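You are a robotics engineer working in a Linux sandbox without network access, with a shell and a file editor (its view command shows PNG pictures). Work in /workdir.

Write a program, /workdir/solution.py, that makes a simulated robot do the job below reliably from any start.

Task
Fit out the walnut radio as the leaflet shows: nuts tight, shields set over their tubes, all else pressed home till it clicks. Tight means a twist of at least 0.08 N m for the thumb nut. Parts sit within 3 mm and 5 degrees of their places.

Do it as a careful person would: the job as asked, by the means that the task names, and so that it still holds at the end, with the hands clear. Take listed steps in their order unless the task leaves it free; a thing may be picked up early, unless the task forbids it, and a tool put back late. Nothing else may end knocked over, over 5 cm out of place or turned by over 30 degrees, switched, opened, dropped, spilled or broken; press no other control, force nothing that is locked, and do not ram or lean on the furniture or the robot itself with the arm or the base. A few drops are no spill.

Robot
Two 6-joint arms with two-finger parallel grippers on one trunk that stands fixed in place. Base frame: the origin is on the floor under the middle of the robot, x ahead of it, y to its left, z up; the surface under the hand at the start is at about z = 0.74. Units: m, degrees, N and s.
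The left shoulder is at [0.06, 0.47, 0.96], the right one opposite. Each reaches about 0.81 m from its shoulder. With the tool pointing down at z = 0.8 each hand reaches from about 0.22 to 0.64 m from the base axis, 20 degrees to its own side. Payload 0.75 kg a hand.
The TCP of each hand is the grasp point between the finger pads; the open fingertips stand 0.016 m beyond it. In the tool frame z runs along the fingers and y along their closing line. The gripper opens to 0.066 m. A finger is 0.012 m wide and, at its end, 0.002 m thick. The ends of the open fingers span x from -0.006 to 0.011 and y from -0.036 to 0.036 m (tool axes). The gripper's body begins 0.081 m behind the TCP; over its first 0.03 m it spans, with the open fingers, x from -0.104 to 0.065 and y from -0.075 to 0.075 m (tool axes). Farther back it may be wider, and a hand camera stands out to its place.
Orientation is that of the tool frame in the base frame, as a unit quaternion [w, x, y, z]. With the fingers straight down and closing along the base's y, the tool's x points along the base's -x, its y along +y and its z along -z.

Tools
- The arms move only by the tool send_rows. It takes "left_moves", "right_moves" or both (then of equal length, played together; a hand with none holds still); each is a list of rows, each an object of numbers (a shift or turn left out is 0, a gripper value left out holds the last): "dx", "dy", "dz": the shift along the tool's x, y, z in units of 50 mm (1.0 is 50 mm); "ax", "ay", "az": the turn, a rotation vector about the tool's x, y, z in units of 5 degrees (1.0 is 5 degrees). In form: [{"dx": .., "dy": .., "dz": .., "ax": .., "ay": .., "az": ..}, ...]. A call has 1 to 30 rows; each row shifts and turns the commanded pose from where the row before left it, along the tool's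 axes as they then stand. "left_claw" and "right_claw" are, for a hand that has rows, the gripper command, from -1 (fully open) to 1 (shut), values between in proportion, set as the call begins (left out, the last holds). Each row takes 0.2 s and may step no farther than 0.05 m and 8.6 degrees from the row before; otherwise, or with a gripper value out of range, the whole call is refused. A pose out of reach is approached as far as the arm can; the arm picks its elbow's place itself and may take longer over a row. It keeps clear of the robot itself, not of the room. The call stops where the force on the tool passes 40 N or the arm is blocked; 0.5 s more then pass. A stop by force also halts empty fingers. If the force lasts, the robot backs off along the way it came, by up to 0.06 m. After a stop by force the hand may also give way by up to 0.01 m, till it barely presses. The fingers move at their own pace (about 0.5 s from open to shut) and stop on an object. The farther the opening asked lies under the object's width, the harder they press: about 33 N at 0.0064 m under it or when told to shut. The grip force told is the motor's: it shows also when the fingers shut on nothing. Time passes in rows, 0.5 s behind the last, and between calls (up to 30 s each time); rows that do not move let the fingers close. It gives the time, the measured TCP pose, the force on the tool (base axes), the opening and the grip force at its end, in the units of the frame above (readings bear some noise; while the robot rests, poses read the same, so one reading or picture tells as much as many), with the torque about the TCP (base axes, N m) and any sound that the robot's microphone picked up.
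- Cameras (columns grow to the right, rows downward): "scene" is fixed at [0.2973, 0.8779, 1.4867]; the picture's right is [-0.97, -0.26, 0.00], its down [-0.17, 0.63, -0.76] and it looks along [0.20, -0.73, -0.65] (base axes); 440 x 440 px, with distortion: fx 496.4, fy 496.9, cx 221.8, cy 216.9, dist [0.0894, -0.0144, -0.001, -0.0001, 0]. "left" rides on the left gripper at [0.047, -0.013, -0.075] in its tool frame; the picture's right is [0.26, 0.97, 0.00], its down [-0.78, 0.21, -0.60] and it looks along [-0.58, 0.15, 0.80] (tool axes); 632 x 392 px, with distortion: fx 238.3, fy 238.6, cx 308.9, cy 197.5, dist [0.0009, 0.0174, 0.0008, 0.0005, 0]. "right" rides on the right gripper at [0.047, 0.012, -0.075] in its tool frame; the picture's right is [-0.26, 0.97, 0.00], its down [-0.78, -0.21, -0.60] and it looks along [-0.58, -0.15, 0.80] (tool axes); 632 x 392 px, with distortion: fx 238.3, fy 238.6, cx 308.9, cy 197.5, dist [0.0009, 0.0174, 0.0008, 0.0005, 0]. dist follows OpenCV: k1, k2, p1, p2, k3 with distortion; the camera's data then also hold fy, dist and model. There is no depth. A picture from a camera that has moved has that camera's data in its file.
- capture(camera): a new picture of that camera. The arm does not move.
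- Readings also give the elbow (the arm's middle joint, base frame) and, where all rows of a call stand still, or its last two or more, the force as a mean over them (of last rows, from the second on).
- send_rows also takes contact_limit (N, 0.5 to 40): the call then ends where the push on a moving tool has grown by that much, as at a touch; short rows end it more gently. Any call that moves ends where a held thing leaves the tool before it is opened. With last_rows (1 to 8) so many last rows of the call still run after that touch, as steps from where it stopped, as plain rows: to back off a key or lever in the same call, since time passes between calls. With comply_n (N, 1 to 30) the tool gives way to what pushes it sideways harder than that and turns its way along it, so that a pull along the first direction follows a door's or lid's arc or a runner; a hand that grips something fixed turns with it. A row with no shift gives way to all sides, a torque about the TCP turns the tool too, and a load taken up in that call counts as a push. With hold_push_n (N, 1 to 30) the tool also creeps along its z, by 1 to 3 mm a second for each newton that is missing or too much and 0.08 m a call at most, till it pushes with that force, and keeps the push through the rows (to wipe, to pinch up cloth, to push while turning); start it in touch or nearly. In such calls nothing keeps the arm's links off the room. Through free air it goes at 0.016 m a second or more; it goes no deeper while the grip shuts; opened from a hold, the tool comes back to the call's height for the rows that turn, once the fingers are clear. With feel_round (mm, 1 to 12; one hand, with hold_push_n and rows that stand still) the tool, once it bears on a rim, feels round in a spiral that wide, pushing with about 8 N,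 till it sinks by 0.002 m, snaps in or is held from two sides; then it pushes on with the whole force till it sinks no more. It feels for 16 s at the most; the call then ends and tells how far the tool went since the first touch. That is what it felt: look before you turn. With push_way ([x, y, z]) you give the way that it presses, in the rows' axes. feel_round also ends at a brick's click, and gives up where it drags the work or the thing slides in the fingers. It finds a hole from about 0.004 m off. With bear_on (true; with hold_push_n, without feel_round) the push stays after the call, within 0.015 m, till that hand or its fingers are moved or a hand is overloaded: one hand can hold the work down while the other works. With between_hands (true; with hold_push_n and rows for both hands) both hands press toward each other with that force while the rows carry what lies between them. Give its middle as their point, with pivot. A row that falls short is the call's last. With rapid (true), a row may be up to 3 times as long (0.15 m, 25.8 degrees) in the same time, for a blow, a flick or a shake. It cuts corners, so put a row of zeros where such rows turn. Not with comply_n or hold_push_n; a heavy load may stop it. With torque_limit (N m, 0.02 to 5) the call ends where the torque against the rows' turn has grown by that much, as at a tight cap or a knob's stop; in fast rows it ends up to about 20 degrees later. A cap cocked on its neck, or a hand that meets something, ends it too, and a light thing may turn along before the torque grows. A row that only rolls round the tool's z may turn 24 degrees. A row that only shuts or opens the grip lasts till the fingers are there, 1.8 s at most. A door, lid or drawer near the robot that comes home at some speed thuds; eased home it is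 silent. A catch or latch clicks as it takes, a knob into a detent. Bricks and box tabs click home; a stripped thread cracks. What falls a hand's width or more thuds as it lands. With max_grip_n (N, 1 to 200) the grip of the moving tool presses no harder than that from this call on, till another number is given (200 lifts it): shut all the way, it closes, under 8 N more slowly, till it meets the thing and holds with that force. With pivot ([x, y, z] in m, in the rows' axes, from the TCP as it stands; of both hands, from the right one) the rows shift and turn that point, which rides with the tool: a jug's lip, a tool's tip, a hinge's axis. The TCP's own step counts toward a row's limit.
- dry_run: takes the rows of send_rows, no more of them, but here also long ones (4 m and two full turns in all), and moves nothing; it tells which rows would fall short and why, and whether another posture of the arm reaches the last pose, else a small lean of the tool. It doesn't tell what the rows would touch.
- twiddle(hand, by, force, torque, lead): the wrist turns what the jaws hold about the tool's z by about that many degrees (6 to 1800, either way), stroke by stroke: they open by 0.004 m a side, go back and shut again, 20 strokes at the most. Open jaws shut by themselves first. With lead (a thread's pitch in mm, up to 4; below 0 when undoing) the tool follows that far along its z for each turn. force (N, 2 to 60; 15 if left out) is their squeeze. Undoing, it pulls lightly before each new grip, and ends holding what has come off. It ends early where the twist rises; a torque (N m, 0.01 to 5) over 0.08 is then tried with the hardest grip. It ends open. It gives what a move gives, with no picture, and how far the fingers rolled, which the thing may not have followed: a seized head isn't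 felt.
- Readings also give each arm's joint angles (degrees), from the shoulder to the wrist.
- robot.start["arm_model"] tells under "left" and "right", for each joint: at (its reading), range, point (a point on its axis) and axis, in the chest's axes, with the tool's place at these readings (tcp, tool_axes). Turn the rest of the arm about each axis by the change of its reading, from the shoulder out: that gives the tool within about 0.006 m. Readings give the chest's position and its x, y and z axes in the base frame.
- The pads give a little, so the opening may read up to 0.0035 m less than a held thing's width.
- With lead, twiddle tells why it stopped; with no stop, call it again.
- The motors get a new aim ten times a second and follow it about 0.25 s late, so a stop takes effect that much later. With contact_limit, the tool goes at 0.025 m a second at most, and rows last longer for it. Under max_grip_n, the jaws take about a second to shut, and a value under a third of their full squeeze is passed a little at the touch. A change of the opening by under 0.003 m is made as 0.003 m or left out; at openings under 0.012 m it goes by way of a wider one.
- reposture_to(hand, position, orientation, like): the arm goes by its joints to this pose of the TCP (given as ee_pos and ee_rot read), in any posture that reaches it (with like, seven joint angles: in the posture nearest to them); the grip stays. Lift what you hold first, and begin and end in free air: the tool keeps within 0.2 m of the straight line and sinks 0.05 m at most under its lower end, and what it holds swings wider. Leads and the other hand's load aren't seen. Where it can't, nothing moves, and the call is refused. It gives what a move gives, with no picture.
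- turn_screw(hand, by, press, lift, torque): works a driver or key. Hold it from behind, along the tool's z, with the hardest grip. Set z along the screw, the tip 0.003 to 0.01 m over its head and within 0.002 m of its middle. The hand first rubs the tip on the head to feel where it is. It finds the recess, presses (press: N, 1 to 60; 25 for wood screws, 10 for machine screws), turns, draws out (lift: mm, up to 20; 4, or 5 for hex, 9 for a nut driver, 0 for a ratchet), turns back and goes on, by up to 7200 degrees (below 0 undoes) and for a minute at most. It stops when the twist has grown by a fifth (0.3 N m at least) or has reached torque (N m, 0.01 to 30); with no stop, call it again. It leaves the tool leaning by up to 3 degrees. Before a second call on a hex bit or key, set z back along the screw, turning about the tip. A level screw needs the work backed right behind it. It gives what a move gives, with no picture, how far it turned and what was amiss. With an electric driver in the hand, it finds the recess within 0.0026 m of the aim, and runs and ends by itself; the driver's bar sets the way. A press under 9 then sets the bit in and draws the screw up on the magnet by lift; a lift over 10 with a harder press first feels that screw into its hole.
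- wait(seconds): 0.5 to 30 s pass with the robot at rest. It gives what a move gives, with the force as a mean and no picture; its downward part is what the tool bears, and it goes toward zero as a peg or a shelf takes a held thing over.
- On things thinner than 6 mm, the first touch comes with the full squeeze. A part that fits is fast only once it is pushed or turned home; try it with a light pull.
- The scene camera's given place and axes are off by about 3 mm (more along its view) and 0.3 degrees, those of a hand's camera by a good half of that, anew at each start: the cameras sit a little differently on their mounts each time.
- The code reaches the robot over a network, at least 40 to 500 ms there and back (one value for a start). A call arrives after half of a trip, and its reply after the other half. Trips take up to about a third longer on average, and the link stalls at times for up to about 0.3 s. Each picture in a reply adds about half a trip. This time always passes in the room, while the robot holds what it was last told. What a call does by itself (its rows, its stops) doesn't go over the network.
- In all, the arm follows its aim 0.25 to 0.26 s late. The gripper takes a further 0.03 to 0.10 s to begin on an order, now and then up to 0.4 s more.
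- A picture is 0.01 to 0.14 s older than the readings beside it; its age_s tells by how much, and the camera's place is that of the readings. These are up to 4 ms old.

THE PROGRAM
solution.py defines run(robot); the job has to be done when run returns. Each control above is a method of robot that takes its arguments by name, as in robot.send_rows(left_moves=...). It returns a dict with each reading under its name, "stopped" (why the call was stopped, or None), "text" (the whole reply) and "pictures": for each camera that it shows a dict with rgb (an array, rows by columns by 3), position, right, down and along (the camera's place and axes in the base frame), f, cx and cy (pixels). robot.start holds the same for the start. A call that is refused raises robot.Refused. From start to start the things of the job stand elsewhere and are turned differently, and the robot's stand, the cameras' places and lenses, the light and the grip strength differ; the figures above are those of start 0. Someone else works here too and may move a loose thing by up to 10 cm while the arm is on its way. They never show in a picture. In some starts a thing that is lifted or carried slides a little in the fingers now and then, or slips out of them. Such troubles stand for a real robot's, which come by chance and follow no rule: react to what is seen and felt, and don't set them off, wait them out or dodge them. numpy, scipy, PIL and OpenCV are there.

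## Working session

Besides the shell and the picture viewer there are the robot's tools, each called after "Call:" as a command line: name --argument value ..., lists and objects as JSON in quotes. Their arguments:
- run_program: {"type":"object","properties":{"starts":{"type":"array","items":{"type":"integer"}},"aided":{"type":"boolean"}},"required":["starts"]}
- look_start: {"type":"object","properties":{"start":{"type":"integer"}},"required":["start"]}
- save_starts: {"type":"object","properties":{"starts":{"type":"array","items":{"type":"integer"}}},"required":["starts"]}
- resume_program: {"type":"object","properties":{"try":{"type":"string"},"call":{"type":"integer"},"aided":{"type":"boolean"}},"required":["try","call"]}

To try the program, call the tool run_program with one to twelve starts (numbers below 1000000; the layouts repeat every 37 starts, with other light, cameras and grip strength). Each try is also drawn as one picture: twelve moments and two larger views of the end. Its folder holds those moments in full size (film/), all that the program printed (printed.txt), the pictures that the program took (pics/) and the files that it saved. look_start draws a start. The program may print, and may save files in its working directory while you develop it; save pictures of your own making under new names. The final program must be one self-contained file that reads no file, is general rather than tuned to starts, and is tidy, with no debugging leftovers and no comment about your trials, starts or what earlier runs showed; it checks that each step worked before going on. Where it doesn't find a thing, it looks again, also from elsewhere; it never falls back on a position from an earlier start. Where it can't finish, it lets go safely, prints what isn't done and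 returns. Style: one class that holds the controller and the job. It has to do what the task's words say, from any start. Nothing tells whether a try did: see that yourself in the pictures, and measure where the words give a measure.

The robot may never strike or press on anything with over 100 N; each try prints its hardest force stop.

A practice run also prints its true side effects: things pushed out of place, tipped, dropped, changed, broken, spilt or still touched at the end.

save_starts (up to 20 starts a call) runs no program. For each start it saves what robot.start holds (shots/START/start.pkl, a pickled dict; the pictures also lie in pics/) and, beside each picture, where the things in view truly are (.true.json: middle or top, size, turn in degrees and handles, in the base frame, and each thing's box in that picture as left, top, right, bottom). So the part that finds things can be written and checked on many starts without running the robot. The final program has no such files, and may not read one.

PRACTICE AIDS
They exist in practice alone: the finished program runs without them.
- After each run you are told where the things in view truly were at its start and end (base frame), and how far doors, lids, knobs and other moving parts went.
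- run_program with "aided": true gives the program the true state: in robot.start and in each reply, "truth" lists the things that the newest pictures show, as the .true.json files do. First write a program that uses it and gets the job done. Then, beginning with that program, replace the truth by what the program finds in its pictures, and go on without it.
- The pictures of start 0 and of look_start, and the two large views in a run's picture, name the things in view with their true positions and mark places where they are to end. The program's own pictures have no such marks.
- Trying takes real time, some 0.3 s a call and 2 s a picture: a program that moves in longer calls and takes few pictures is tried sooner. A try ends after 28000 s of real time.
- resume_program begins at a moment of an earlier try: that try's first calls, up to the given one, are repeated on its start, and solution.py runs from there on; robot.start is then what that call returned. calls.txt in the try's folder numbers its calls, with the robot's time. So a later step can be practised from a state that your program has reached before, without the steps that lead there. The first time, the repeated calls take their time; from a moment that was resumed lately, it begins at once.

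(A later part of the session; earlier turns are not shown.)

```bash
cd /workdir && cat src/a_head.py src/b_geo.py src/c_*.py
```

```text
"""Fits out the walnut radio in the order of its leaflet.

Each arm is calibrated against the radio's panel with its own camera. Every part is found
on the table, measured again in the fingers, steered over its place and pressed or screwed
home, and is looked at once more before the next one is fetched.
"""
from functools import lru_cache
from itertools import product
from types import SimpleNamespace as Record

import cv2
import numpy as np
from scipy.spatial.transform import Rotation

HANDS = ("left", "right")
MM, DEG = 1e-3, np.pi / 180
UP = np.array([0.0, 0.0, 1.0])
TABLE, PANEL = 0.740, 0.800
STAND_FRONT, STAND_TOP = 0.18, 0.83

# The arm: link lengths, the limits that plans keep to, and its soft joints. A joint's command
# leads its reading by its sag, give or take its play; the sag grows with the wrist's reach.
UPPER_ARM, FOREARM, HAND = np.hypot(0.3, 0.06), 0.3, 0.2
ELBOW_OFFSET = np.arctan2(0.06, 0.3)
JOINT_LOW = np.array([-120, -60, 22, -130, 11, -165]) * DEG
JOINT_HIGH = np.array([120, 69, 155, 130, 118, 165]) * DEG
SAG = np.array([0, -0.1, -0.4, 0, -0.1, 0]) * DEG
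SAG_PER_REACH = np.array([0, -2.2, 0, 0, 0, 0]) * DEG
PLAY = np.array([0.17, 0.6, 0.25, 0.15, 0.15, 0.1]) * DEG
SAG_RANGE = 1.6 * DEG
SAG_LEARNING = np.array([0.5, 0.5, 0.4, 0.15, 0.25, 0.15])
STIFFNESS = np.array([100, 275, 245, 100, 115, 100])
CAMERA_MOUNT = {"left": ((47.3, -12.7, -75.5), (-31.19, -23.92, 72.4)),
                "right": ((47.1, 12.7, -75.6), (-25.64, -33.38, 100.8))}
# Spread of one arm's errors: six joint offsets, the base's shift, the camera's shift and turn.
ARM_SPREAD = np.r_[np.array([0.5, 0.7, 0.8, 2.5, 2.0, 4.0]) * DEG, [3 * MM] * 3,
                   np.array([1.1, 1.1, 2.0]) * MM, [0.2 * DEG] * 3]
VIEW_SPREAD = np.r_[[0.3 * MM] * 3, [0.07 * DEG] * 3]

# Two convex pieces of a finger in the tool frame (mm), y counted outward from its pad.
FINGER = (np.array([[6.5, 0, 16], [-2, 0, 16], [8, 1.5, 16], [-11, 0, -41], [-12.5, 0, -44], [20, 23, -37],
                    [0, 11, -40]]) * MM,
          np.array([[25, 5.5, -49], [28, 28, -49], [11.5, 3.5, -25], [18, 25.5, -34.5], [-28, 6, -44],
                    [-20, 26, -60], [-16.5, 7.5, -76.5], [17.5, 27, -71.5]]) * MM)
# Its edges as the camera sees them: from, to, outward side, number of points.
FINGER_EDGES = (((-2, 0.1, 14.6), (-9.1, 1.9, -6.6), (-1, -1, 0), 14), ((8.8, 2.4, 14.4), (14.4, 13.5, -12), (1, 1, 1), 14),
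                ((1.2, 0, 16.2), (4.8, 0, 16.2), (0, -1, 1), 4))
# The rest of the hand as boxes (mm): palm, wrist, camera and the block opposite the camera.
HAND_BOXES = (((-32, -55, -150), (32, 55, -100)), ((-35, -35, -235), (35, 35, -150)),
              ((30, -28, -100), (65, 28, -66)), ((-106, -27, -135), (-32, 27, -81)))
FULL_OPENING = 0.066
PAD = np.array([2.5, 0, 10]) * MM

# The panel (mm): x runs from its front to its back, y to the left, z up from its face.
PANEL_FRONT, PANEL_BACK, PANEL_SIDE = -104.5, 106.2, 159.6
CABINET = np.array([109, 164]) * MM
STUDS = ((-2, -88), (-2, -138))
TUBE_SOCKETS = ((68, 122), (68, 60), (68, -2), (68, -64))
COIL_CUPS = {"red": (2, 92), "green": (2, 30), "yellow": (2, -32)}
DIAL_SHAFTS = ((-64, 115), (-64, 40))
KNOB_SHAFTS = ((-64, -45), (-64, -110))
DRIVER_CUP = (68, -125)
SHAFT_GRIP = 9 * MM
# The leaflet's corners, from the middle of its lower edge; it leans back on its easel.
LEAFLET = np.array([[0, 210, 0], [0, -210, 0], [144, -210, 260], [144, 210, 260]]) * MM
# A nut's turns from the top of its thread, its twist when tight (N m) and a grip (N) that slips before it strips.
NUT_TURNS, NUT_TWIST, NUT_GRIP = 6, 0.11, 26
TILTS = np.arange(0, 69, 4) * DEG
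ATTEMPTS = 7
# Where a part is aimed at each try (mm): along the hand's heading, which its camera judges worst, and across.
RETRY_OFFSETS = ((0, 0), (0, 0), (-1.2, 0), (1.2, 0), (0, 1), (0, -1), (-2.2, 0.5), (2.2, -0.5), (-1.2, -1.2), (1.2, 1.2))
# Poses to look from, as for the left hand: place, tilt, swing and roll. Those for the radio count from its panel's middle.
RADIO_SPOTS = ((-0.12, 0.14, 0.22), (-0.18, 0.05, 0.24), (-0.07, 0.25, 0.22))
PANEL_SPOTS = (((-0.02, 0.03, 0.16), 25, 0), ((-0.04, 0, 0.15), 20, 45), ((0, 0.1, 0.15), 10, -25),
               ((-0.08, 0.06, 0.11), 20, 10), ((-0.05, 0.05, 0.18), 25, 10, 30))
TABLE_SPOTS = (((0.40, 0.54, 0.98), -10, -30), ((0.36, 0.42, 0.98), -10, 0), ((0.40, 0.30, 1.04), -10, 0),
               ((0.52, 0.30, 1.04), 0, -30), ((0.44, 0.24, 1.04), -10, 0), ((0.36, 0.18, 1.04), -10, 60))
SURVEY_SHIFTS = ((0, 0, 0), (-0.07, -0.05, 0), (0.07, 0.04, -0.01))
# Colour weights whose sum falls from the inside of an edge to its outside.
GREY, WOOD = np.ones(3) / 3, np.array([-1, 0, 0.5])
TINTS = {"red": np.array([1, -0.5, -0.2]), "green": np.array([-0.5, 1, 0]), "yellow": np.array([0.6, 0.6, -0.6])}
STEP, RIDGE, CONTRAST = range(3)


# ---------------------------------------------------------------- poses and the arm

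def turn(vector):
    return cv2.Rodrigues(np.asarray(vector, float))[0]


def turn_of(rotation):
    return Rotation.from_matrix(rotation).as_rotvec()


def pose(position=(0, 0, 0), rotation=np.eye(3)):
    frame = np.eye(4)
    frame[:3, :3], frame[:3, 3] = rotation, position
    return frame


def inverse(frame):
    return pose(-frame[:3, 3] @ frame[:3, :3], frame[:3, :3].T)


def carry(frame, points):
    return np.asarray(points) @ frame[:3, :3].T + frame[:3, 3]


def nudged(frame, twist):
    """The frame after a shift and a turn given in its own axes."""
    return frame @ pose(twist[:3], turn(twist[3:]))


def twist_between(a, b):
    step = inverse(a) @ b
    return np.r_[step[:3, 3], turn_of(step[:3, :3])]


def shifted(frame, shift):
    return pose(frame[:3, 3] + shift, frame[:3, :3])


def unit(vectors):
    return vectors / (np.linalg.norm(vectors, axis=-1, keepdims=True) + 1e-12)


def about_z(angle):
    c, s = np.cos(angle), np.sin(angle)
    return np.array([[c, -s, 0], [s, c, 0], [0, 0, 1.0]])


def about_y(angle):
    c, s = np.cos(angle), np.sin(angle)
    return np.array([[c, 0, s], [0, 1.0, 0], [-s, 0, c]])


def yaw_of(frame):
    return np.arctan2(frame[1, 0], frame[0, 0])


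def attitude(yaw, tilt):
    """Tool axes with a level closing line, the fingers leaning from straight down toward yaw."""
    return about_z(yaw) @ about_y(np.pi - tilt)


def grid(*ranges):
    """All points of a grid; each range is half its extent and its pitch, or 0."""
    axes = [np.arange(-round(r[0] / r[1]), round(r[0] / r[1]) + 1) * r[1] if r else [0.0] for r in ranges]
    return np.stack(np.meshgrid(*axes, indexing="ij"), -1).reshape(-1, len(ranges))


TABLE_TILES = grid((0.294, 0.042), (0.588, 0.042), 0) + (0.54, 0.04, TABLE)
TILE_SHIFTS = grid((0.021, 0.003), (0.021, 0.003), 0)


def forward(shoulder, q):
    """The tool's pose at these joint angles, with each joint's origin and axis."""
    waist = about_z(q[0])
    elbow = shoulder + waist @ about_y(q[1] + ELBOW_OFFSET)[:, 2] * UPPER_ARM
    forearm = waist @ about_y(q[1] + q[2]) @ about_z(q[3])
    wrist = elbow + forearm[:, 2] * FOREARM
    tool = forearm @ about_y(q[4]) @ about_z(q[5])
    origins = np.array([shoulder, shoulder, elbow, wrist, wrist, wrist])
    axes = np.array([UP, waist[:, 1], waist[:, 1], forearm[:, 2], forearm[:, 1], tool[:, 2]])
    return pose(wrist + tool[:, 2] * HAND, tool), origins, axes


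def joints_for(shoulder, tool):
    wrist = tool[:3, 3] - HAND * tool[:3, 2] - shoulder
    bend = np.arccos(np.clip((wrist @ wrist - UPPER_ARM ** 2 - FOREARM ** 2) / (2 * UPPER_ARM * FOREARM), -1, 1))
    waist = np.arctan2(wrist[1], wrist[0])
    lean = (np.arctan2(np.hypot(wrist[0], wrist[1]), wrist[2])
            - np.arctan2(FOREARM * np.sin(bend), UPPER_ARM + FOREARM * np.cos(bend)))
    rest = (about_z(waist) @ about_y(lean + bend)).T @ tool[:3, :3]
    return np.array([waist, lean - ELBOW_OFFSET, bend + ELBOW_OFFSET, np.arctan2(rest[1, 2], rest[0, 2]),
                     np.arccos(np.clip(rest[2, 2], -1, 1)), np.arctan2(rest[2, 1], -rest[2, 0])])


# ---------------------------------------------------------------- pictures and edges

def picture(shot):
    """A camera's picture with its edge field, its lens and the camera's pose as it was read."""
    image = cv2.GaussianBlur(shot["rgb"].astype(np.float32), (0, 0), 0.6)
    axes = Rotation.from_matrix(np.array([shot["right"], shot["down"], shot["along"]]).T).as_matrix()
    return Record(image=image, field=edge_field(image), read=pose(shot["position"], axes),
                  focal=np.array([shot["f"], shot.get("fy", shot["f"])]), centre=np.array([shot["cx"], shot["cy"]]),
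                  dist=np.array(shot.get("dist", [0] * 5)), fingers=np.zeros(image.shape[:2], np.uint8))


def pixels(view, points):
    """Where points given in the camera's frame lie in its picture."""
    depth = np.maximum(points[..., 2], 4 * MM)
    x, y = np.clip(points[..., 0] / depth, -9, 9), np.clip(points[..., 1] / depth, -9, 9)
    k1, k2, p1, p2 = view.dist[:4]
    r2 = np.minimum(x * x + y * y, 2.6)
    gain = 1 + k1 * r2 + k2 * r2 * r2 + 2 * p1 * y + 2 * p2 * x
    return np.stack([x * gain + p2 * r2, y * gain + p1 * r2], -1) * view.focal + view.centre


def sample(image, spots, how=cv2.INTER_CUBIC):
    flat = spots.reshape(-1, 2).astype(np.float32)
    grid = np.resize(flat, (len(flat) // 1000 + 1, 1000, 2))
    values = cv2.remap(image, grid, None, how, borderMode=cv2.BORDER_REPLICATE)
    return values.reshape(-1, *image.shape[2:])[:len(flat)].reshape(spots.shape[:-1] + image.shape[2:])


def in_sight(view, points, cover):
    """Which points (camera frame) lie inside the picture and outside the covered pixels."""
    spots = pixels(view, points)
    inside = (points[..., 2] > 0.02) & (spots > 3).all(-1) & (spots < np.array(cover.shape[::-1]) - 4).all(-1)
    return inside & (sample(cover, spots, cv2.INTER_NEAREST) == 0)


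def paint_hull(view, cover, points, margin):
    """Covers the outline of a convex body given in the camera's frame."""
    if points[:, 2].max() > 0.01:
        hull = cv2.convexHull(np.round(pixels(view, points)).astype(np.int32))
        cv2.fillConvexPoly(cover, hull, 1)
        cv2.polylines(cover, [hull], True, 1, 2 * margin)


def edge_set(points, tangents, outward, weights=GREY, mode=CONTRAST):
    """One row for each edge point: place, direction, outward side, colour weights, mode."""
    count = len(points)
    return np.hstack([np.broadcast_to(column, (count, 3)) for column in (points, tangents, outward, weights)]
                     + [np.full((count, 1), mode)])


def ring(centre, radius, count, weights=GREY, mode=CONTRAST):
    """The edge points of a level circle given in mm."""
    angles = np.arange(count) * 2 * np.pi / count
    outward = np.c_[np.cos(angles), np.sin(angles), np.zeros(count)]
    return edge_set((np.array(centre) + radius * outward) * MM, np.cross(UP, outward), outward, weights, mode)


def find_edges(view, frame, edges, reach):
    """Looks across each edge for its place in the picture; frame takes the model to the camera."""
    here = carry(frame, edges[:, :3])
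    spots = pixels(view, here)
    along = unit(pixels(view, here + 1e-4 * edges[:, 3:6] @ frame[:3, :3].T) - spots)
    across = along[:, ::-1] * [-1, 1]
    side = ((pixels(view, here + 1e-4 * edges[:, 6:9] @ frame[:3, :3].T) - spots) * across).sum(1)
    across *= np.where(side < 0, -1, 1)[:, None]
    offsets = np.arange(-reach - 2.5, reach + 2.6, 0.5)
    line = spots[:, None] + offsets[:, None] * across[:, None]
    colour = sum(sample(view.image, line + k * along[:, None]) for k in (-1, 0, 1)) / 3
    level = (colour * edges[:, None, 9:12]).sum(2)
    strength = np.choose(edges[:, 12:].astype(int), [
        level[:, 3:-5] - level[:, 5:-3],
        level[:, 4:-4] - (level[:, :-8] + level[:, 8:]) / 2,
        np.sqrt(((colour[:, 3:-5] - colour[:, 5:-3]) ** 2).mean(2))])
    offsets = offsets[5:-5]
    before, middle, after = strength[:, :-2], strength[:, 1:-1], strength[:, 2:]
    peaks = np.where((middle >= before) & (middle > after) & (middle > 3), middle, 0)
    best = np.arange(len(edges)), (np.sqrt(peaks) * np.exp(-0.5 * (offsets / reach) ** 2)).argmax(1)
    bend = np.minimum(before[best] - 2 * middle[best] + after[best], -1e-6)
    offset = offsets[best[1]] + 0.25 * np.clip((before[best] - after[best]) / bend, -2, 2)
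    return spots + offset[:, None] * across, across, np.minimum(peaks[best] / 15, 1)


def fit_edges(view, prior, spread, outline, cover, reaches, start=None):
    """Fits a model's pose in the camera's frame to the picture's edges, under a Gaussian prior.

    outline gives the edges that can be seen from an eye in the model's frame. The result's
    share is the part of those edges that was found where the fitted pose puts them; its merit
    also weighs how clear and how near they are.
    """
    frame = prior if start is None else start
    stiffness = np.linalg.inv(spread)
    for reach in reaches:
        edges = outline(inverse(frame)[:3, 3])
        edges = edges[in_sight(view, carry(frame, edges[:, :3]), cover)]
        if len(edges) < 15:
            return Record(frame=prior, spread=spread, share=0.0, merit=0.0, count=0, expected=len(edges))
        found, across, trust = find_edges(view, frame, edges, reach)
        for _ in range(3):
            here = carry(frame, edges[:, :3])
            miss = ((pixels(view, here) - found) * across).sum(1)
            slope = across * view.focal / here[:, 2:]
            slope = np.c_[slope, -(slope * here[:, :2]).sum(1) / here[:, 2]] @ frame[:3, :3]
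            jacobian = np.c_[slope, np.cross(edges[:, :3], slope)]
            weight = trust / (1 + (4 * miss / reach) ** 2) / max(0.7, reach / 4) ** 2
            information = jacobian.T @ (jacobian * weight[:, None]) + stiffness
            pull = jacobian.T @ (weight * miss) + stiffness @ twist_between(prior, frame)
            frame = nudged(frame, -np.linalg.solve(information, pull))
    hits = (np.abs(miss) < 0.8) & (trust > 0)
    return Record(frame=frame, spread=np.linalg.inv(information), share=hits.mean(), count=hits.sum(), expected=len(hits),
                  merit=np.mean(np.sqrt(trust) * np.exp(-2 * miss ** 2)))


def edge_field(image):
    """For each pixel, the direction of the edge there as a vector of twice its angle, 0 to 1 long."""
    level = np.log(image + 15)
    gx, gy = (cv2.Sobel(level, cv2.CV_32F, dx, 1 - dx, scale=1 / 8) for dx in (1, 0))
    xx, xy, yy = ((a * b).sum(2) for a, b in ((gx, gx), (gx, gy), (gy, gy)))
    return cv2.GaussianBlur(np.dstack([xx - yy, 2 * xy]) / (xx + yy + 0.04 ** 2)[..., None], (0, 0), 0.8)


def masked_field(view, cover):
    """A picture's edge field and, third, whether a pixel is in sight."""
    seen = np.pad(1 - cover[2:-2, 2:-2], 2).astype(np.float32)[..., None]
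    return np.dstack([view.field * seen, seen])


def match_edges(view, field, frame, edges, shifts):
    """For each shift (camera axes) of a model: how well its edges lie along the picture's, summed,
    and how many of them are in sight."""
    here = carry(frame, edges[:, :3])
    x, y = unit(pixels(view, here + 1e-4 * edges[:, 3:6] @ frame[:3, :3].T) - pixels(view, here)).T
    found = sample(field, pixels(view, (here + shifts[:, None]).astype(np.float32)), cv2.INTER_LINEAR)
    return found[..., 0] @ (y * y - x * x) - found[..., 1] @ (2 * x * y), found[..., 2].sum(1)


def tints_of(image, reference):
    """Each pixel's brightness, redness and blueness against a reference colour, as logarithms."""
    red, green, blue = np.moveaxis(np.log((image + 5) / (reference + 5)), 2, 0)
    return np.dstack([(red + green + blue) / 3, red - green, blue - green])


def finger_model(opening):
    edges = []
    for side in ((1, 1, 1), (1, -1, 1)):
        for start, end, outward, count in FINGER_EDGES:
            points = np.linspace(start, end, count) * MM + (0, opening / 2, 0)
            edges.append(edge_set(points * side, unit(points[-1] - points[0]) * side, np.multiply(outward, side), -GREY, STEP))
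    return np.vstack(edges)


def panel_model():
    """The edges on the radio's panel, and its cups as (x, y, inner radius, outer radius, height)."""
    edges = [ring((*at, 0), 29.7, 60, GREY, RIDGE) for at in DIAL_SHAFTS]
    edges += [ring((*at, 0), 16.66, 40, GREY, RIDGE) for at in KNOB_SHAFTS]
    edges += [ring((*at, 7.1), 7.05, 24, GREY, STEP) for at in STUDS]
    edges += [ring((*at, 0), 28.25, 60, GREY, STEP) for at in TUBE_SOCKETS[:2]]
    for at in TUBE_SOCKETS[2:]:
        edges += [ring((*at, 15.3), 19.3, 40, GREY, STEP), ring((*at, 15.3), 14.7, 40, -GREY, STEP)]
    for name, at in COIL_CUPS.items():
        edges += [ring((*at, 0), 27.3, 60, TINTS[name], STEP), ring((*at, 0), 20.6, 40, -TINTS[name], STEP),
                  ring((*at, 0), 16.8, 40, TINTS[name], STEP), ring((*at, 10.8), 16.7, 40, TINTS[name], STEP)]
    edges += [ring((*DRIVER_CUP, 9.1), 27.9, 60, 2 * GREY, STEP), ring((*DRIVER_CUP, 9.1), 24.4, 60, -2 * GREY, STEP)]
    for x, weights in ((PANEL_FRONT, WOOD), (PANEL_BACK, -GREY)):
        edges.append(edge_set(np.linspace((x, -150, 0), (x, 150, 0), 50) * MM, (0, 1, 0), (x, 0, 0), weights, STEP))
    for y in (-PANEL_SIDE, PANEL_SIDE):
        edges.append(edge_set(np.linspace((-100, y, 0), (100, y, 0), 40) * MM, (1, 0, 0), (0, y, 0), WOOD, STEP))
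    edges = np.vstack(edges)
    edges[:, 6:9] = unit(edges[:, 6:9])
    cups = [(*at, 15.4, 20.3, 15.1) for at in TUBE_SOCKETS] + [(*at, 17.1, 20.3, 10.6) for at in COIL_CUPS.values()]
    return edges, np.array(cups + [(*DRIVER_CUP, 24.4, 27.9, 8.8)]) * MM


def behind_cups(points, eye, cups):
    """Which points the cups' walls hide from the eye."""
    way = (eye - points)[:, None]
    start = points[:, None, :2] - cups[:, :2]
    first = np.clip((MM - points[:, None, 2]) / way[..., 2], 0, 1)
    last = np.clip((cups[:, 4] - points[:, None, 2]) / way[..., 2], 0, 1)
    nearest = np.clip(-(start * way[..., :2]).sum(2) / (way[..., :2] ** 2).sum(2), first, last)
    radii = [np.linalg.norm(start + t[..., None] * way[..., :2], axis=2) for t in (nearest, first, last)]
    return ((last > first + 1e-6) & (radii[0] < cups[:, 3]) & (np.maximum(radii[1], radii[2]) > cups[:, 2])).any(1)


def panel_pattern(yaw, pitch):
    """The panel's colours as seen from straight above, one pixel to each pitch (mm); rows run along x."""
    x, y = np.mgrid[-150:151:pitch, -200:201:pitch]
    x, y = x * np.cos(yaw) + y * np.sin(yaw), y * np.cos(yaw) - x * np.sin(yaw)
    pattern = np.full(x.shape + (3,), 25, np.float32)
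    pattern[(np.abs(x) > PANEL_BACK) | (np.abs(y) > PANEL_SIDE)] = 80, 60, 45
    marks = [(at, 28.7, 30.7, 110) for at in DIAL_SHAFTS] + [(at, 15.7, 17.7, 110) for at in KNOB_SHAFTS]
    marks += [(at, 0, 28, 130) for at in TUBE_SOCKETS[:2]] + [(at, 0, 7, 130) for at in STUDS]
    for name, colour in (("red", (150, 20, 20)), ("green", (25, 90, 35)), ("yellow", (170, 120, 15))):
        marks += [(COIL_CUPS[name], 0, 16, colour), (COIL_CUPS[name], 21, 27, colour)]
    for (cx, cy), inner, outer, colour in marks:
        radius = np.hypot(x - cx, y - cy)
        pattern[(radius >= inner) & (radius < outer)] = colour
    return pattern


def blotches(image, seen):
    """The colours of a top view less their surroundings', with tint counting more than brightness."""
    level = np.log(np.maximum(image, 0) + 20)
    level = (level - 0.75 * level.mean(2, keepdims=True)) * seen[..., None]
    near, far = (cv2.GaussianBlur(level, (0, 0), size) / (cv2.GaussianBlur(seen, (0, 0), size)[..., None] + 1e-3)
                 for size in (1.5, 8))
    return ((near - far) * seen[..., None]).astype(np.float32)


# ---------------------------------------------------------------- the parts' shapes

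def make_shape(stations):
    """A body swept by circles. Each station (mm) is radius, height, 1 if its rim shows as an
    edge and, for a bent body, its offset along x and its axis's lean toward x in degrees."""
    table = np.array([tuple(station) + (0,) * (5 - len(station)) for station in stations], float)
    radius, lean = table[:, 0] * MM, table[:, 4] * DEG
    centre = np.c_[table[:, 3], np.zeros(len(table)), table[:, 1]] * MM
    axis = np.c_[np.sin(lean), np.zeros(len(table)), np.cos(lean)]
    run, flare = np.linalg.norm(np.diff(centre, axis=0), axis=1), np.diff(radius)
    normal = unit(np.c_[run, -flare])
    walls, rims = [], []
    for k in np.flatnonzero(run > 0):
        count = int(np.hypot(run[k], flare[k]) / (2 * MM)) + 1
        for t in (np.arange(count) + 0.5) / count:
            walls.append(np.r_[centre[k] + t * (centre[k + 1] - centre[k]), unit(centre[k + 1] - centre[k]),
                               radius[k] + t * flare[k], normal[k]])
    for k, faces in enumerate(zip(np.r_[[(0, -1)], normal], np.r_[normal, [(0, 1)]])):
        circle = ring((0, 0, 0), table[k, 0], int(2.5 * table[k, 0]) + 14)
        points, tangent, outward = (circle[:, c:c + 3] @ about_y(lean[k]).T for c in (0, 3, 6))
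        sides = [radial * outward + axial * axis[k] for radial, axial in faces]
        rims.append(np.c_[edge_set(centre[k] + points, tangent, outward), sides[0], sides[1],
                          np.full(len(points), table[k, 2])])
    solid = run > 0
    cones = Record(start=centre[:-1][solid], axis=unit(np.diff(centre, axis=0))[solid], length=run[solid],
                   radius=radius[:-1][solid], flare=(flare / np.maximum(run, 1e-9))[solid])
    rims = np.vstack(rims)
    middle = (rims[:, :3].min(0) + rims[:, :3].max(0)) / 2
    walls = np.array(walls)
    inside = np.vstack([walls[:, :3] + 0.55 * walls[:, 6:7] * about_z(angle)[0] for angle in np.arange(4) * np.pi / 2])
    return Record(walls=walls, inside=inside[::len(inside) // 17], rims=rims, cones=cones, height=rims[:, 2].max(), radius=radius.max(),
                  middle=middle, span=np.linalg.norm(rims[:, :3] - middle, axis=1).max())


def gap_beyond(faces):
    """About how far points lie outside a block, given how far they lie beyond each of its faces."""
    return np.linalg.norm(np.maximum(faces, 0), axis=1) + np.minimum(faces.max(1), 0)


def gap_to(shape, points):
    """About how far points lie outside a body; below zero inside it."""
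    cones = shape.cones
    height = points @ cones.axis.T - (cones.start * cones.axis).sum(1)
    squared = (points ** 2).sum(-1, keepdims=True) - 2 * points @ cones.start.T + (cones.start ** 2).sum(1)
    out, within = np.sqrt(np.maximum(squared - height ** 2, 0)) - cones.radius, np.clip(height, 0, cones.length)
    nearest = np.clip((height + cones.flare * out) / (1 + cones.flare ** 2), 0, cones.length)
    wall = np.hypot(out - cones.flare * nearest, height - nearest)
    return np.where(out > cones.flare * within, wall, np.where(within == height, -wall, np.abs(height - within))).min(-1)


def outline_of(shape, eye):
    """The edges of a body that an eye sees: its contour and its marked rims."""
    centre, axis, (radius, radial, axial) = shape.walls[:, :3], shape.walls[:, 3:6], shape.walls[:, 6:].T
    height = ((eye - centre) * axis).sum(1)
    toward = eye - centre - height[:, None] * axis
    cosine = (radius - axial / radial * height) / np.linalg.norm(toward, axis=1)
    edges = []
    for side in (1, -1):
        sine = side * np.sqrt(np.maximum(1 - cosine ** 2, 0))
        out = cosine[:, None] * unit(toward) + sine[:, None] * np.cross(axis, unit(toward))
        edges.append(edge_set(centre + radius[:, None] * out, radial[:, None] * axis - axial[:, None] * out,
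                              radial[:, None] * out + axial[:, None] * axis)[np.abs(cosine) < 1])
    rims = shape.rims
    below, above = (((eye - rims[:, :3]) * rims[:, c:c + 3]).sum(1) > 0 for c in (13, 16))
    edges = np.vstack(edges + [rims[(below != above) | (below & (rims[:, 19] > 0)), :13]])
    steps = np.geomspace(1.5 * MM, 2.5 * shape.radius, 10)[:, None]
    rays = edges[:, None, :3] + steps * unit(eye - edges[:, :3])[:, None]
    return edges[gap_to(shape, rays).min(1) > -0.3 * MM]


def tint_scores(views, shape, frame, shifts):
    """For each shift of a body: how much of it has the colour that is looked for, in all these views."""
    points = (carry(frame, shape.inside) + shifts[:, None]).astype(np.float32)
    like, seen = sum(sample(view.likeness, pixels(view, carry(view.to_camera, points)), cv2.INTER_LINEAR)
                     for view in views).mean(1).T
    return like / (seen + 0.3)


def edge_scores(views, shape, frame, shifts):
    """For a square of shifts of a body: how well its edges show in all these views, each one step off at most."""
    total, weight, side = 0, 0.5, round(len(shifts) ** 0.5)
    for view in views:
        edges = outline_of(shape, inverse(view.to_camera @ frame)[:3, 3])
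        edges = edges[::max(1, len(edges) // 60)]
        fitting, seen = match_edges(view, view.beside, view.to_camera @ frame, edges, shifts @ view.to_camera[:3, :3].T)
        total += cv2.dilate(fitting.reshape(side, side), np.ones((3, 3))).ravel() / len(edges)
        weight += seen / len(edges)
    return total / weight


def kind(stations, tint, grip, width, entry, rest, home=0.5, above=0, stand=0):
    """A sort of part, with its tint as tints_of gives it. In mm: where it is gripped and how wide it
    is there; how high above the panel its foot meets its place, comes to rest and sits when home;
    how high it must start from to pass over something; how high above the table it is laid out."""
    shape = make_shape(stations)
    return Record(shape=shape, bent=shape.middle[0] > 5 * MM, tint=np.array(tint), grip=grip * MM, width=width * MM,
                  entry=entry * MM, rest=rest * MM, home=home * MM, above=max(above, entry) * MM, stand=stand * MM)


def coil(tint):
    return kind([(15.7, 0, 1), (15.7, 17.9, 0), (16.7, 17.9, 1), (16.7, 54.5, 1), (15.7, 54.5, 0), (15.7, 57.3, 0),
                 (17.5, 57.3, 1), (17.5, 60.9, 0), (16.5, 62, 0), (12.2, 62, 1)], tint, grip=44, width=33.4, entry=10.8, rest=2)


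HORN_BEND = [(12.55 + 6.05 * t, 87.9 + 39.7 * np.sin(t * np.pi / 2), 0, 39.7 * (1 - np.cos(t * np.pi / 2)), 90 * t)
             for t in np.linspace(0, 1, 9)]
HORN_BELL = [(18.6 + 38.9 * (0.24 * t + 0.76 * t ** 3.5), 127.6, t == 1, 39.7 + 60 * t, 90)
             for t in np.linspace(0, 1, 8)[1:]]
KINDS = {
    "nut": kind([(9.5, 0, 1), (9.5, 14, 1), (2.6, 14, 1)], (-0.9, 0.22, -0.67),
                grip=8.5, width=18.8, entry=20, rest=13, home=8.4),
    "tube": kind([(14.5, 0, 1), (14.5, 29.3, 1), (14, 29.3, 0), (15.3, 38, 0), (17.05, 48, 0), (18.5, 58, 0), (19, 65, 0),
                  (18.8, 70.9, 1), (18, 75, 0), (16.6, 80, 0), (13.5, 84, 0), (8.1, 87.5, 0), (3.1, 90, 0)], (-0.8, 0.03, 0.08),
                 grip=62, width=36, entry=15.3, rest=2, stand=6),
    "shield": kind([(23.8, 0, 1), (23.8, 95.8, 1), (20.9, 100, 1), (6.8, 100, 1)], (-0.2, 0, 0.04),
                   grip=78, width=47.6, entry=15.3, rest=0, above=90),
    "red coil": coil((-0.75, 1, 0.07)),
    "green coil": coil((-0.8, -0.78, -0.42)),
    "yellow coil": coil((-0.4, 0.16, -1.05)),
    "dial": kind([(27, 0, 1), (27, 2.1, 0), (15, 9.6, 0), (15, 21.6, 1), (13.5, 23.1, 0), (6, 24, 0)], (-1.2, 0, 0.15),
                 grip=18, width=29, entry=12, rest=2.5, home=1),
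    "knob": kind([(13.1, 0, 1), (13.1, 21.9, 1), (11.5, 23, 0), (6, 24, 0)], (-0.75, 0.42, -0.26),
                 grip=13, width=26, entry=12, rest=2.5, home=1),
    "driver": kind([(23.9, 0, 1), (23.9, 25, 0), (22.5, 26.7, 1), (14.1, 26.7, 0), (14.1, 45.8, 0), (13.8, 46.1, 1),
                    (10.9, 46.1, 1)], (-0.25, 0, 0.09), grip=37, width=27.6, entry=9.1, rest=2),
    "horn": kind([(9, 0, 1), (9, 17.8, 0), (12.2, 17.8, 1), (12.2, 24, 1), (9, 24, 1)] + HORN_BEND + HORN_BELL,
                 (-1.1, 0, 0.12), grip=36, width=19.6, entry=46, rest=30.5, home=28.3, stand=6),
}
# The leaflet's steps. Neighbours are fitted in the order that leaves the hand most room.
STEPS = ([("nut", at) for at in STUDS] + [("tube", at) for at in TUBE_SOCKETS[::-1]]
         + [("shield", at) for at in TUBE_SOCKETS[1::-1]]
         + [(colour + " coil", COIL_CUPS[colour]) for colour in ("yellow", "green", "red")]
         + [("dial", at) for at in DIAL_SHAFTS] + [("knob", at) for at in KNOB_SHAFTS]
         + [("driver", DRIVER_CUP), ("horn", DRIVER_CUP)])


def retreat(kind, tool):
    """The shift that takes the open fingers off a part: over its top, or back from under a bend."""
    return -0.05 * tool[:3, 2] if kind.bent else (kind.shape.height - kind.grip + 0.025) * UP


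@lru_cache(None)
def hand_points(opening):
    """Points all over the hand in the tool frame; the first 12 lie on the fingertips."""
    tip = np.linspace(FINGER[0][:2], FINGER[0][[2, 1]] + (0, 0, -0.012), 3).reshape(-1, 3)
    linkage = np.array([(x, y, z) for x in (-28, 28) for y in (10, 42) for z in (-81, -105)]) * MM
    wedge = np.vstack([FINGER[0], FINGER[0][5] * (-1, 1, 1)])
    pieces = [np.linspace(piece[:, None], piece[None], 6).reshape(-1, 3) for piece in (wedge, FINGER[1], linkage)]
    finger = np.unique(np.round(np.vstack(pieces) / (4 * MM)), axis=0) * 4 * MM
    finger = finger[finger[:, 2] < 0]
    points = [(piece + (0, opening / 2, 0)) * (1, side, 1) for piece in (tip, finger) for side in (1, -1)]
    for low, high in HAND_BOXES:
        box = np.stack(np.meshgrid(*[np.linspace(a, b, (b - a) // 16 + 2) for a, b in zip(low, high)]), -1).reshape(-1, 3)
        points.append(box[((box == low) | (box == high)).any(1)] * MM)
    return np.vstack(points)
```

```bash
cd /workdir && cat src/d_cls.py src/e_find.py
```

```text
class RadioFitter:
    """Controls both arms and does the job. One hand works at a time while the other is parked.

    A step that doesn't work out raises RuntimeError, and the part is then tried afresh.
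    """

    def __init__(self, robot):
        self.robot = robot
        self.state = robot.start
        chest = np.array(self.state["chest position"]).round(3)
        self.shoulder = {h: chest + self.state["arm_model"][h]["point"][1] for h in HANDS}
        self.mount = {h: pose(np.array(at) * MM, turn(np.array(by) * DEG)) for h, (at, by) in CAMERA_MOUNT.items()}
        self.joints = {h: self.read_joints(h) for h in HANDS}
        self.aim = {h: None for h in HANDS}
        self.sag = {h: SAG.copy() for h in HANDS}
        # One filter holds both arms' errors and, last, the radio's x, y and yaw.
        self.belief = np.r_[np.zeros(30), 0.52, 0, 0]
        self.doubt = np.diag(np.r_[ARM_SPREAD, ARM_SPREAD, 0, 0, 0] ** 2)
        self.panel_edges, self.cups = panel_model()
        self.hand = HANDS[0]
        self.first_radio = None
        self.leaflet = None
        self.parts = []
        self.boards = []
        self.load = None
        self.sounds = []
        self.done = 0

    # ------------------------------------------------------------ where the arms are

    def read_joints(self, hand):
        w, x, y, z = self.state[hand + "_ee_rot"]
        tool = pose(self.state[hand + "_ee_pos"], Rotation.from_quat([x, y, z, w]).as_matrix())
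        return joints_for(self.shoulder[hand], tool)

    def errors(self, hand, belief=None):
        belief = self.belief if belief is None else belief
        return belief[:15] if hand == "left" else belief[15:30]

    def tool_at(self, hand, joints, belief=None):
        """Where the tool truly is at these joint readings."""
        errors = self.errors(hand, belief)
        return shifted(forward(self.shoulder[hand], joints + errors[:6])[0], errors[6:9])

    def tool(self):
        return self.tool_at(self.hand, self.joints[self.hand])

    def lens(self, hand, belief=None):
        """The camera's true pose in the tool frame."""
        return nudged(self.mount[hand], self.errors(hand, belief)[9:])

    def readings_for(self, hand, tool):
        errors = self.errors(hand)
        return joints_for(self.shoulder[hand], shifted(tool, -errors[6:9])) - errors[:6]

    def reaches(self, hand, tool, elbow=0.0):
        """Whether a pose is within the joints' limits, with the elbow bent by this much at least."""
        joints = self.readings_for(hand, tool)
        return (joints > JOINT_LOW).all() and (joints < JOINT_HIGH).all() and joints[2] > elbow

    def bearing(self, hand, point):
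        x, y = point[:2] - self.shoulder[hand][:2]
        return np.arctan2(y, x)

    def opening(self):
        return self.state[self.hand + "_gripper_width"]

    def radio(self, belief=None):
        x, y, yaw = (self.belief if belief is None else belief)[30:]
        return pose((x, y, PANEL), about_z(yaw))

    def place(self, at, height):
        """The point at this height over a place on the panel, which is given in mm."""
        return carry(self.radio(), (at[0] * MM, at[1] * MM, height))

    # ------------------------------------------------------------ moving

    def note(self, reply):
        self.state = reply
        self.joints = {h: self.read_joints(h) for h in HANDS}
        self.sounds.append(reply.get("heard", ""))

    def resting_lead(self, joints):
        reach = UPPER_ARM * np.sin(joints[1] + ELBOW_OFFSET) + FOREARM * np.sin(joints[1] + joints[2])
        return self.sag[self.hand] + SAG_PER_REACH * reach

    def anchor(self):
        """Gives the arm its commanded pose outright, as rows can only step on from the last one."""
        joints = self.joints[self.hand]
        aim = self.aim[self.hand] = forward(self.shoulder[self.hand], joints + self.resting_lead(joints))[0]
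        x, y, z, w = Rotation.from_matrix(aim[:3, :3]).as_quat().tolist()
        self.note(self.robot.reposture_to(hand=self.hand, position=aim[:3, 3].tolist(), orientation=[w, x, y, z],
                                          like=list(self.state[self.hand + "_joint angles"])))

    def command(self, aims, **options):
        """Sends the commanded pose through these poses; returns why a call stopped, if one did."""
        rows, last = [], self.aim[self.hand]
        for aim in aims:
            twist = twist_between(last, aim)
            count = int(max(np.linalg.norm(twist[:3]) / 0.048, np.linalg.norm(twist[3:]) / (8.4 * DEG))) + 1
            for k in range(count):
                row = np.r_[twist[:3] @ turn(twist[3:] * k / count) / 0.05, twist[3:] / (5 * DEG)] / count
                rows.append(dict(zip(("dx", "dy", "dz", "ax", "ay", "az"), row.tolist())))
            last = aim
        for first in range(0, len(rows), 30):
            self.note(self.robot.send_rows(**{self.hand + "_moves": rows[first:first + 30]}, **options))
            stopped = self.state["stopped"]
            if stopped:
                self.anchor()
                return stopped
        self.aim[self.hand] = last
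        return None

    def follow(self, way, push=0.0, toward=-UP, pause=0, **options):
        """Moves through these joint readings, each command leading by the joints' sag and play.

        With push (N, or one for each) the commands also lead by what makes the pads bear that hard, down or toward.
        Without it they end in the middle of the play, so that the arm doesn't creep on.
        """
        shoulder, last = self.shoulder[self.hand], self.joints[self.hand]
        play = np.clip(joints_for(shoulder, self.aim[self.hand]) - last - self.resting_lead(last), -PLAY, PLAY)
        aims = [self.aim[self.hand]] * pause
        for joints, force in zip(way, np.broadcast_to(push, len(way))):
            moving = np.abs(joints - last) > 0.04 * DEG
            play, last = np.where(moving, np.sign(joints - last) * PLAY, play), np.where(moving, joints, last)
            tool, origins, axes = forward(shoulder, joints + self.errors(self.hand)[:6])
            load = force * np.cross(axes, carry(tool, PAD) - origins) @ toward / STIFFNESS
            resting = joints + self.resting_lead(joints) + load
            aims.append(forward(shoulder, resting + play)[0])
        aims += [aims[-1]] * 2 + [forward(shoulder, resting)[0]] * (0 if force else 2)
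        return self.command(aims, **options)

    def line(self, start, end, step=0.03):
        """The joint readings along a straight move of the tool."""
        twist = twist_between(start, end)
        count = int(max(np.linalg.norm(twist[:3]) / step, np.linalg.norm(twist[3:]) / (6 * DEG))) + 1
        return [self.readings_for(self.hand, nudged(start, twist * k / count)) for k in range(1, count + 1)]

    def drive(self, way, **options):
        """A move through free air. What the joints fall short by at its end is taken for sag."""
        stopped = self.follow(way, **options)
        if stopped:
            raise RuntimeError(stopped)
        sag = self.sag[self.hand] + SAG_LEARNING * np.clip(way[-1] - self.joints[self.hand], -0.5 * DEG, 0.5 * DEG)
        self.sag[self.hand] = np.clip(sag, SAG - SAG_RANGE, SAG + SAG_RANGE)

    def go(self, tool, step=0.03, **options):
        if not self.reaches(self.hand, tool):
            raise RuntimeError("it is out of reach")
        self.drive(self.line(self.tool(), tool, step), **options)

    def shift(self, way):
        self.drive(self.line(self.tool(), shifted(self.tool(), way), 0.008))

    def settle(self, tool, point, across, along):
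        """Corrects the tool's pose till a point of it lies this near its goal, level and in height, or nearly so."""
        nearest = np.inf
        for slack in (1, 1, 1, 1.2, 1.4, 1.6, 1.8, 2):
            self.go(tool, 4 * MM)
            miss = carry(self.tool(), point) - carry(tool, point)
            if np.hypot(*miss[:2]) < slack * across and abs(miss[2]) < slack * along:
                return
            nearest = min(nearest, np.linalg.norm(miss))
            if nearest > 4 * MM and slack > 1.3:
                raise RuntimeError("something is in the way")

    def jaws(self, opening):
        """The option of a call that sets the fingers to this opening."""
        return {self.hand + "_claw": float(np.clip(1 - 2 * opening / FULL_OPENING, -1, 1))}

    def grip(self, opening, **options):
        self.command([self.aim[self.hand]] * 3, **self.jaws(opening), **options)

    # ------------------------------------------------------------ looking

    def look(self):
        return self.view_of(self.hand, self.robot.capture(camera=self.hand)["pictures"][self.hand], self.opening())

    def view_of(self, hand, shot, opening):
        view = picture(shot)
        view.hand, view.opening = hand, opening
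        view.joints = joints_for(self.shoulder[hand], view.read @ inverse(self.mount[hand]))
        for piece in FINGER:
            for side in (1, -1):
                corners = (piece + (0, opening / 2, 0)) * (1, side, 1)
                paint_hull(view, view.fingers, carry(inverse(self.lens(hand)), corners), 6)
        return view

    def camera(self, view, belief=None):
        return self.tool_at(view.hand, view.joints, belief) @ self.lens(view.hand, belief)

    def cover(self, view, behind=None):
        """The pixels taken up by the fingers and the known parts, or by those in front of one part."""
        cover, to_camera = view.fingers.copy(), inverse(self.camera(view))
        frames = [to_camera @ (self.tool_at(view.hand, view.joints) @ part.held if part is self.load else part.frame)
                  for part in self.parts]
        ranges = [np.linalg.norm(carry(frame, (0, 0, part.kind.grip))) for part, frame in zip(self.parts, frames)]
        limit = min([np.inf] + [r for part, r in zip(self.parts, ranges) if part is behind])
        for part, frame, distance in zip(self.parts, frames, ranges):
            if distance < limit:
                paint_hull(view, cover, carry(frame, part.kind.shape.rims[::3, :3]), 2)
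        return cover

    def scale_rings(self, view, shape, frame):
        """The pixels of the rings painted round the shafts, which look like a dial's rim, but for those behind a body."""
        rings, body, to_camera = np.zeros_like(view.fingers), np.zeros_like(view.fingers), inverse(self.camera(view))
        for point in carry(to_camera @ self.radio(), self.panel_edges[self.panel_edges[:, 12] == RIDGE, :3]):
            if point[2] > 0.04:
                cv2.circle(rings, pixels(view, point).round().astype(int).tolist(), round(2.1 * MM * view.focal[0] / point[2]), 1, -1)
        paint_hull(view, body, carry(to_camera @ frame, shape.rims[::3, :3]), 2)
        return rings > body

    def learn(self, view, place, outline, cover, reaches, least, start=None):
        """Fits a model whose pose in the camera's frame follows from the filter's state. If the
        share of its edges that was found is at least this, the filter learns from it."""
        prior = place(self.belief)
        slopes = np.array([twist_between(prior, place(self.belief + step)) for step in np.eye(33) * 1e-5]).T / 1e-5
        jitter = np.array([twist_between(prior, pose(s[:3], turn(s[3:])) @ prior) for s in np.diag(VIEW_SPREAD)])
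        spread = slopes @ self.doubt @ slopes.T + jitter.T @ jitter
        fit = fit_edges(view, prior, spread, outline, cover, reaches, start)
        fit.good = fit.share > least and fit.count > (20 if start is None else 70)
        if fit.good:
            gain = self.doubt @ slopes.T @ np.linalg.inv(spread)
            self.belief = self.belief + gain @ twist_between(prior, fit.frame)
            self.doubt = self.doubt - gain @ (spread - fit.spread) @ gain.T
            for part in self.parts:
                if part.seat is not None:
                    part.frame = self.radio() @ part.seat
        return fit

    def learn_panel(self, view, reaches=(5, 3, 2), start=None):
        def outline(eye):
            return self.panel_edges[~behind_cups(self.panel_edges[:, :3], eye, self.cups)]

        return self.learn(view, lambda belief: inverse(self.camera(view, belief)) @ self.radio(belief),
                          outline, self.cover(view), reaches, 0.55, start)

    def learn_fingers(self, view):
        return self.learn(view, lambda belief: inverse(self.lens(view.hand, belief)), lambda eye: finger_model(view.opening),
                          np.zeros_like(view.fingers), (12, 10, 6, 4, 3, 2), 0.8)

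    def spot_radio(self, view):
        """Searches a picture for the panel's pattern; returns its x, y and yaw."""
        pitch = 2
        x, y = np.mgrid[150:951:pitch, -500:601:pitch]
        points = carry(inverse(self.camera(view)), np.stack([x * MM, y * MM, np.full(x.shape, PANEL)], -1))
        seen = in_sight(view, points, view.fingers).astype(np.float32)
        top = blotches(sample(view.image, pixels(view, points)), seen)
        best = -np.inf, None
        for yaw in np.arange(-30, 31, 2.5) * DEG:
            pattern = panel_pattern(yaw, pitch)
            match = cv2.matchTemplate(top, blotches(pattern, np.ones(pattern.shape[:2], np.float32)), cv2.TM_CCORR)
            row, column = np.add(np.unravel_index(match.argmax(), match.shape), np.array(pattern.shape[:2]) // 2)
            if match.max() > best[0]:
                best = match.max(), np.array([x[row, column] * MM, y[row, column] * MM, yaw])
        return best[1]

    def acquire(self, view, forget):
        """Finds the panel anywhere in a picture; with forget, the radio's old place counts for nothing."""
        kept = self.belief.copy(), self.doubt.copy()
        place = self.spot_radio(view)
        if forget:
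            self.belief[30:] = place
            self.doubt[30:], self.doubt[:, 30:] = 0, 0
            self.doubt[30:, 30:] = np.diag([0.03, 0.03, 10 * DEG]) ** 2
        start = inverse(self.camera(view)) @ pose((place[0], place[1], PANEL), about_z(place[2]))
        fit = self.learn_panel(view, (12, 10, 8, 6, 4, 3, 2), start)
        if not fit.good:
            self.belief, self.doubt = kept
        return fit

    def follow_radio(self, view, drift=0.5):
        """Learns from a picture of the panel, which may have slid by about drift (mm) or been moved."""
        step = np.diag(np.r_[np.zeros(30), MM, MM, 0.2 * DEG] ** 2)
        kept = self.doubt = self.doubt + step * drift ** 2
        fit = self.learn_panel(view, (8, 5, 3, 2))
        if fit.expected < 25 or fit.share > 0.43 - 6 / fit.expected:
            return
        self.doubt = kept + step * 5 ** 2
        if not self.learn_panel(view, (12, 10, 8, 5, 3, 2)).good:
            self.doubt = kept
            if not self.acquire(view, True).good:
                raise RuntimeError("the radio isn't where it was")

    def sight(self, view, part, guesses, shifts, spread):
        """Measures a part. Each guessed frame is tried with every shift (base axes); fits then start from
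        the best few of them and keep within this spread, given in the part's own axes."""
        camera, shape = self.camera(view), part.kind.shape
        cover = self.cover(view, part) | self.scale_rings(view, shape, guesses[len(guesses) // 2])
        field, starts, fits = masked_field(view, cover), [], []

        def scores(frame, shifts):
            edges = outline_of(shape, inverse(frame)[:3, 3])
            fitting, seen = match_edges(view, field, frame, edges, shifts)
            return fitting / (seen + 15)

        for guess in guesses:
            score = scores(inverse(camera) @ guess, shifts @ camera[:3, :3])
            for _ in range(min(3, len(shifts))):
                best = shifts[score.argmax()]
                starts.append((score.max(), inverse(camera) @ shifted(guess, best)))
                score[np.linalg.norm(shifts - best, axis=1) < 2.5 * MM] = -1
        for _, start in sorted(starts, key=lambda start: -start[0])[:6]:
            fit = fit_edges(view, start, np.diag(spread) ** 2, lambda eye: outline_of(shape, eye), cover, (4, 3, 2, 2))
            fit.score, fit.frame = scores(fit.frame, np.zeros((1, 3)))[0], camera @ fit.frame
            fit.worth, fit.good = fit.score + 0.7 * fit.merit, fit.score + fit.share > 0.76
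            fits.append(fit)
        return max(fits, key=lambda fit: fit.worth)

    # ------------------------------------------------------------ getting to know the bench

    def beside_radio(self, offset, *angles):
        return self.facing(self.radio()[:3, 3] * (1, 1 if self.hand == "left" else -1, 1) + offset, *angles)

    def find_radio(self, forget):
        for offset in RADIO_SPOTS:
            self.travel(self.raised(self.beside_radio(offset, 0, 25), PANEL))
            if self.acquire(self.look(), forget).good:
                return
        raise RuntimeError("the radio isn't to be seen")

    def find_leaflet(self):
        """Searches the scene camera's picture for the leaflet's outline, so that the hands can keep off it."""
        view = picture(self.robot.capture(camera="scene")["pictures"]["scene"])
        field, to_camera = masked_field(view, view.fingers), inverse(view.read)
        edges = np.vstack([edge_set(np.linspace(a, b, 30), unit(b - a), UP) for a, b in zip(LEAFLET, np.roll(LEAFLET, 1, 0))])
        shifts, best = grid((0.15, 0.004), (0.25, 0.004), 0), 0.4
        for yaw in grid((30 * DEG, 2 * DEG))[:, 0]:
            frame = pose(self.radio()[:3, 3] + (0.2, 0, TABLE - PANEL), about_z(yaw))
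            fitting, seen = match_edges(view, field, to_camera @ frame, edges, shifts @ to_camera[:3, :3].T)
            scores = fitting / (seen + 15)
            if scores.max() > best:
                best, self.leaflet = scores.max(), shifted(frame, shifts[scores.argmax()])

    def calibrate(self):
        """Learns the working arm's errors from several looks at the panel and one at the fingers."""
        self.find_radio(forget=self.hand == HANDS[0])
        for spot in PANEL_SPOTS:
            tool = self.beside_radio(*spot)
            if self.reaches(self.hand, tool):
                self.travel(tool)
                self.learn_panel(self.look(), (10, 8, 5, 3, 2))
        self.travel(self.facing((0.40, 0.55, 0.97), 0))
        self.learn_fingers(self.look())

    def table_view(self, view):
        """Adds what a search needs to a view: its tints against the table's, and its edges beside the radio."""
        to_camera, cover = inverse(self.camera(view)), self.cover(view)
        corners = [(x * CABINET[0], y * CABINET[1], z) for x in (-1, 1) for y in (-1, 1) for z in (0, TABLE - PANEL)]
        paint_hull(view, cover, carry(to_camera @ self.radio(), corners), 2)
        table = carry(to_camera, TABLE_TILES)
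        table = table[in_sight(view, table, cover) & (np.linalg.norm(table, axis=1) < 0.55)]
        view.tints = tints_of(view.image, np.median(sample(view.image, pixels(view, table)), 0))
        view.beside, view.to_camera = masked_field(view, cover), to_camera
        return view

    def search(self, views, kind):
        """Where on the table a part of this kind may stand: a score and a frame for each likely tile."""
        spread = np.r_[0.45, 0.1 + 0.2 * np.abs(kind.tint[1:])]
        for view in views:
            likeness = np.exp(-0.5 * (((view.tints - kind.tint) / spread) ** 2).sum(2))
            view.likeness = np.dstack([likeness * view.beside[..., 2], view.beside[..., 2]]).astype(np.float32)
        shifts, found = TILE_SHIFTS, []
        for tile in TABLE_TILES:
            near = [view for view in views if np.linalg.norm(carry(view.to_camera, tile)) < 0.55]
            for yaw in np.arange(0, 360, 30 if kind.bent else 360) * DEG:
                frame = pose(tile + kind.stand * UP, about_z(yaw))
                if near and tint_scores(near, kind.shape, frame, shifts[::8]).max() > 0.2:
                    scores = np.sqrt(tint_scores(near, kind.shape, frame, shifts)) * edge_scores(near, kind.shape, frame, shifts)
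                    found.append((scores.max(), shifted(frame, shifts[scores.argmax()])))
        return found

    def survey(self, rounds=1):
        """Finds the parts that are still loose in so many rounds of looks, and in more as long as some don't show."""
        fitted, views = [part for part in self.parts if part.seat is not None], []
        wanted = [name for name, _ in STEPS]
        for part in fitted:
            wanted.remove(part.name)
        for count, shift in enumerate(SURVEY_SHIFTS if wanted else (), 1):
            for hand in sorted(HANDS, key=lambda hand: hand != self.hand):
                self.use(hand)
                for position, *angles in TABLE_SPOTS:
                    tool = self.facing(np.add(position, shift), *angles)
                    if self.reaches(hand, tool):
                        self.travel(tool, **self.jaws(FULL_OPENING))
                        views.append(self.look())
            if count < min(rounds, len(SURVEY_SHIFTS)):
                continue
            self.parts, missing = list(fitted), list(wanted)
            views = [self.table_view(view) for view in views]
            found = [(*match, name) for name in set(wanted) for match in self.search(views, KINDS[name])]
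            for score, frame, name in sorted(found, key=lambda match: -match[0]):
                if score > 0.19 and name in missing and self.room(carry(frame, KINDS[name].shape.inside)).min() > 0:
                    if KINDS[name].bent:
                        frames = [frame @ pose(rotation=about_z(yaw)) for yaw in grid((20 * DEG, 4 * DEG))[:, 0]]
                        frame = max(frames, key=lambda each: edge_scores(views, KINDS[name].shape, each, TILE_SHIFTS).max())
                    self.parts.append(Record(name=name, kind=KINDS[name], frame=frame, seat=None))
                    missing.remove(name)
            if not missing:
                break
        self.boards += [part.frame[:3, 3] for part in self.parts if part.kind.stand and part.seat is None]
```

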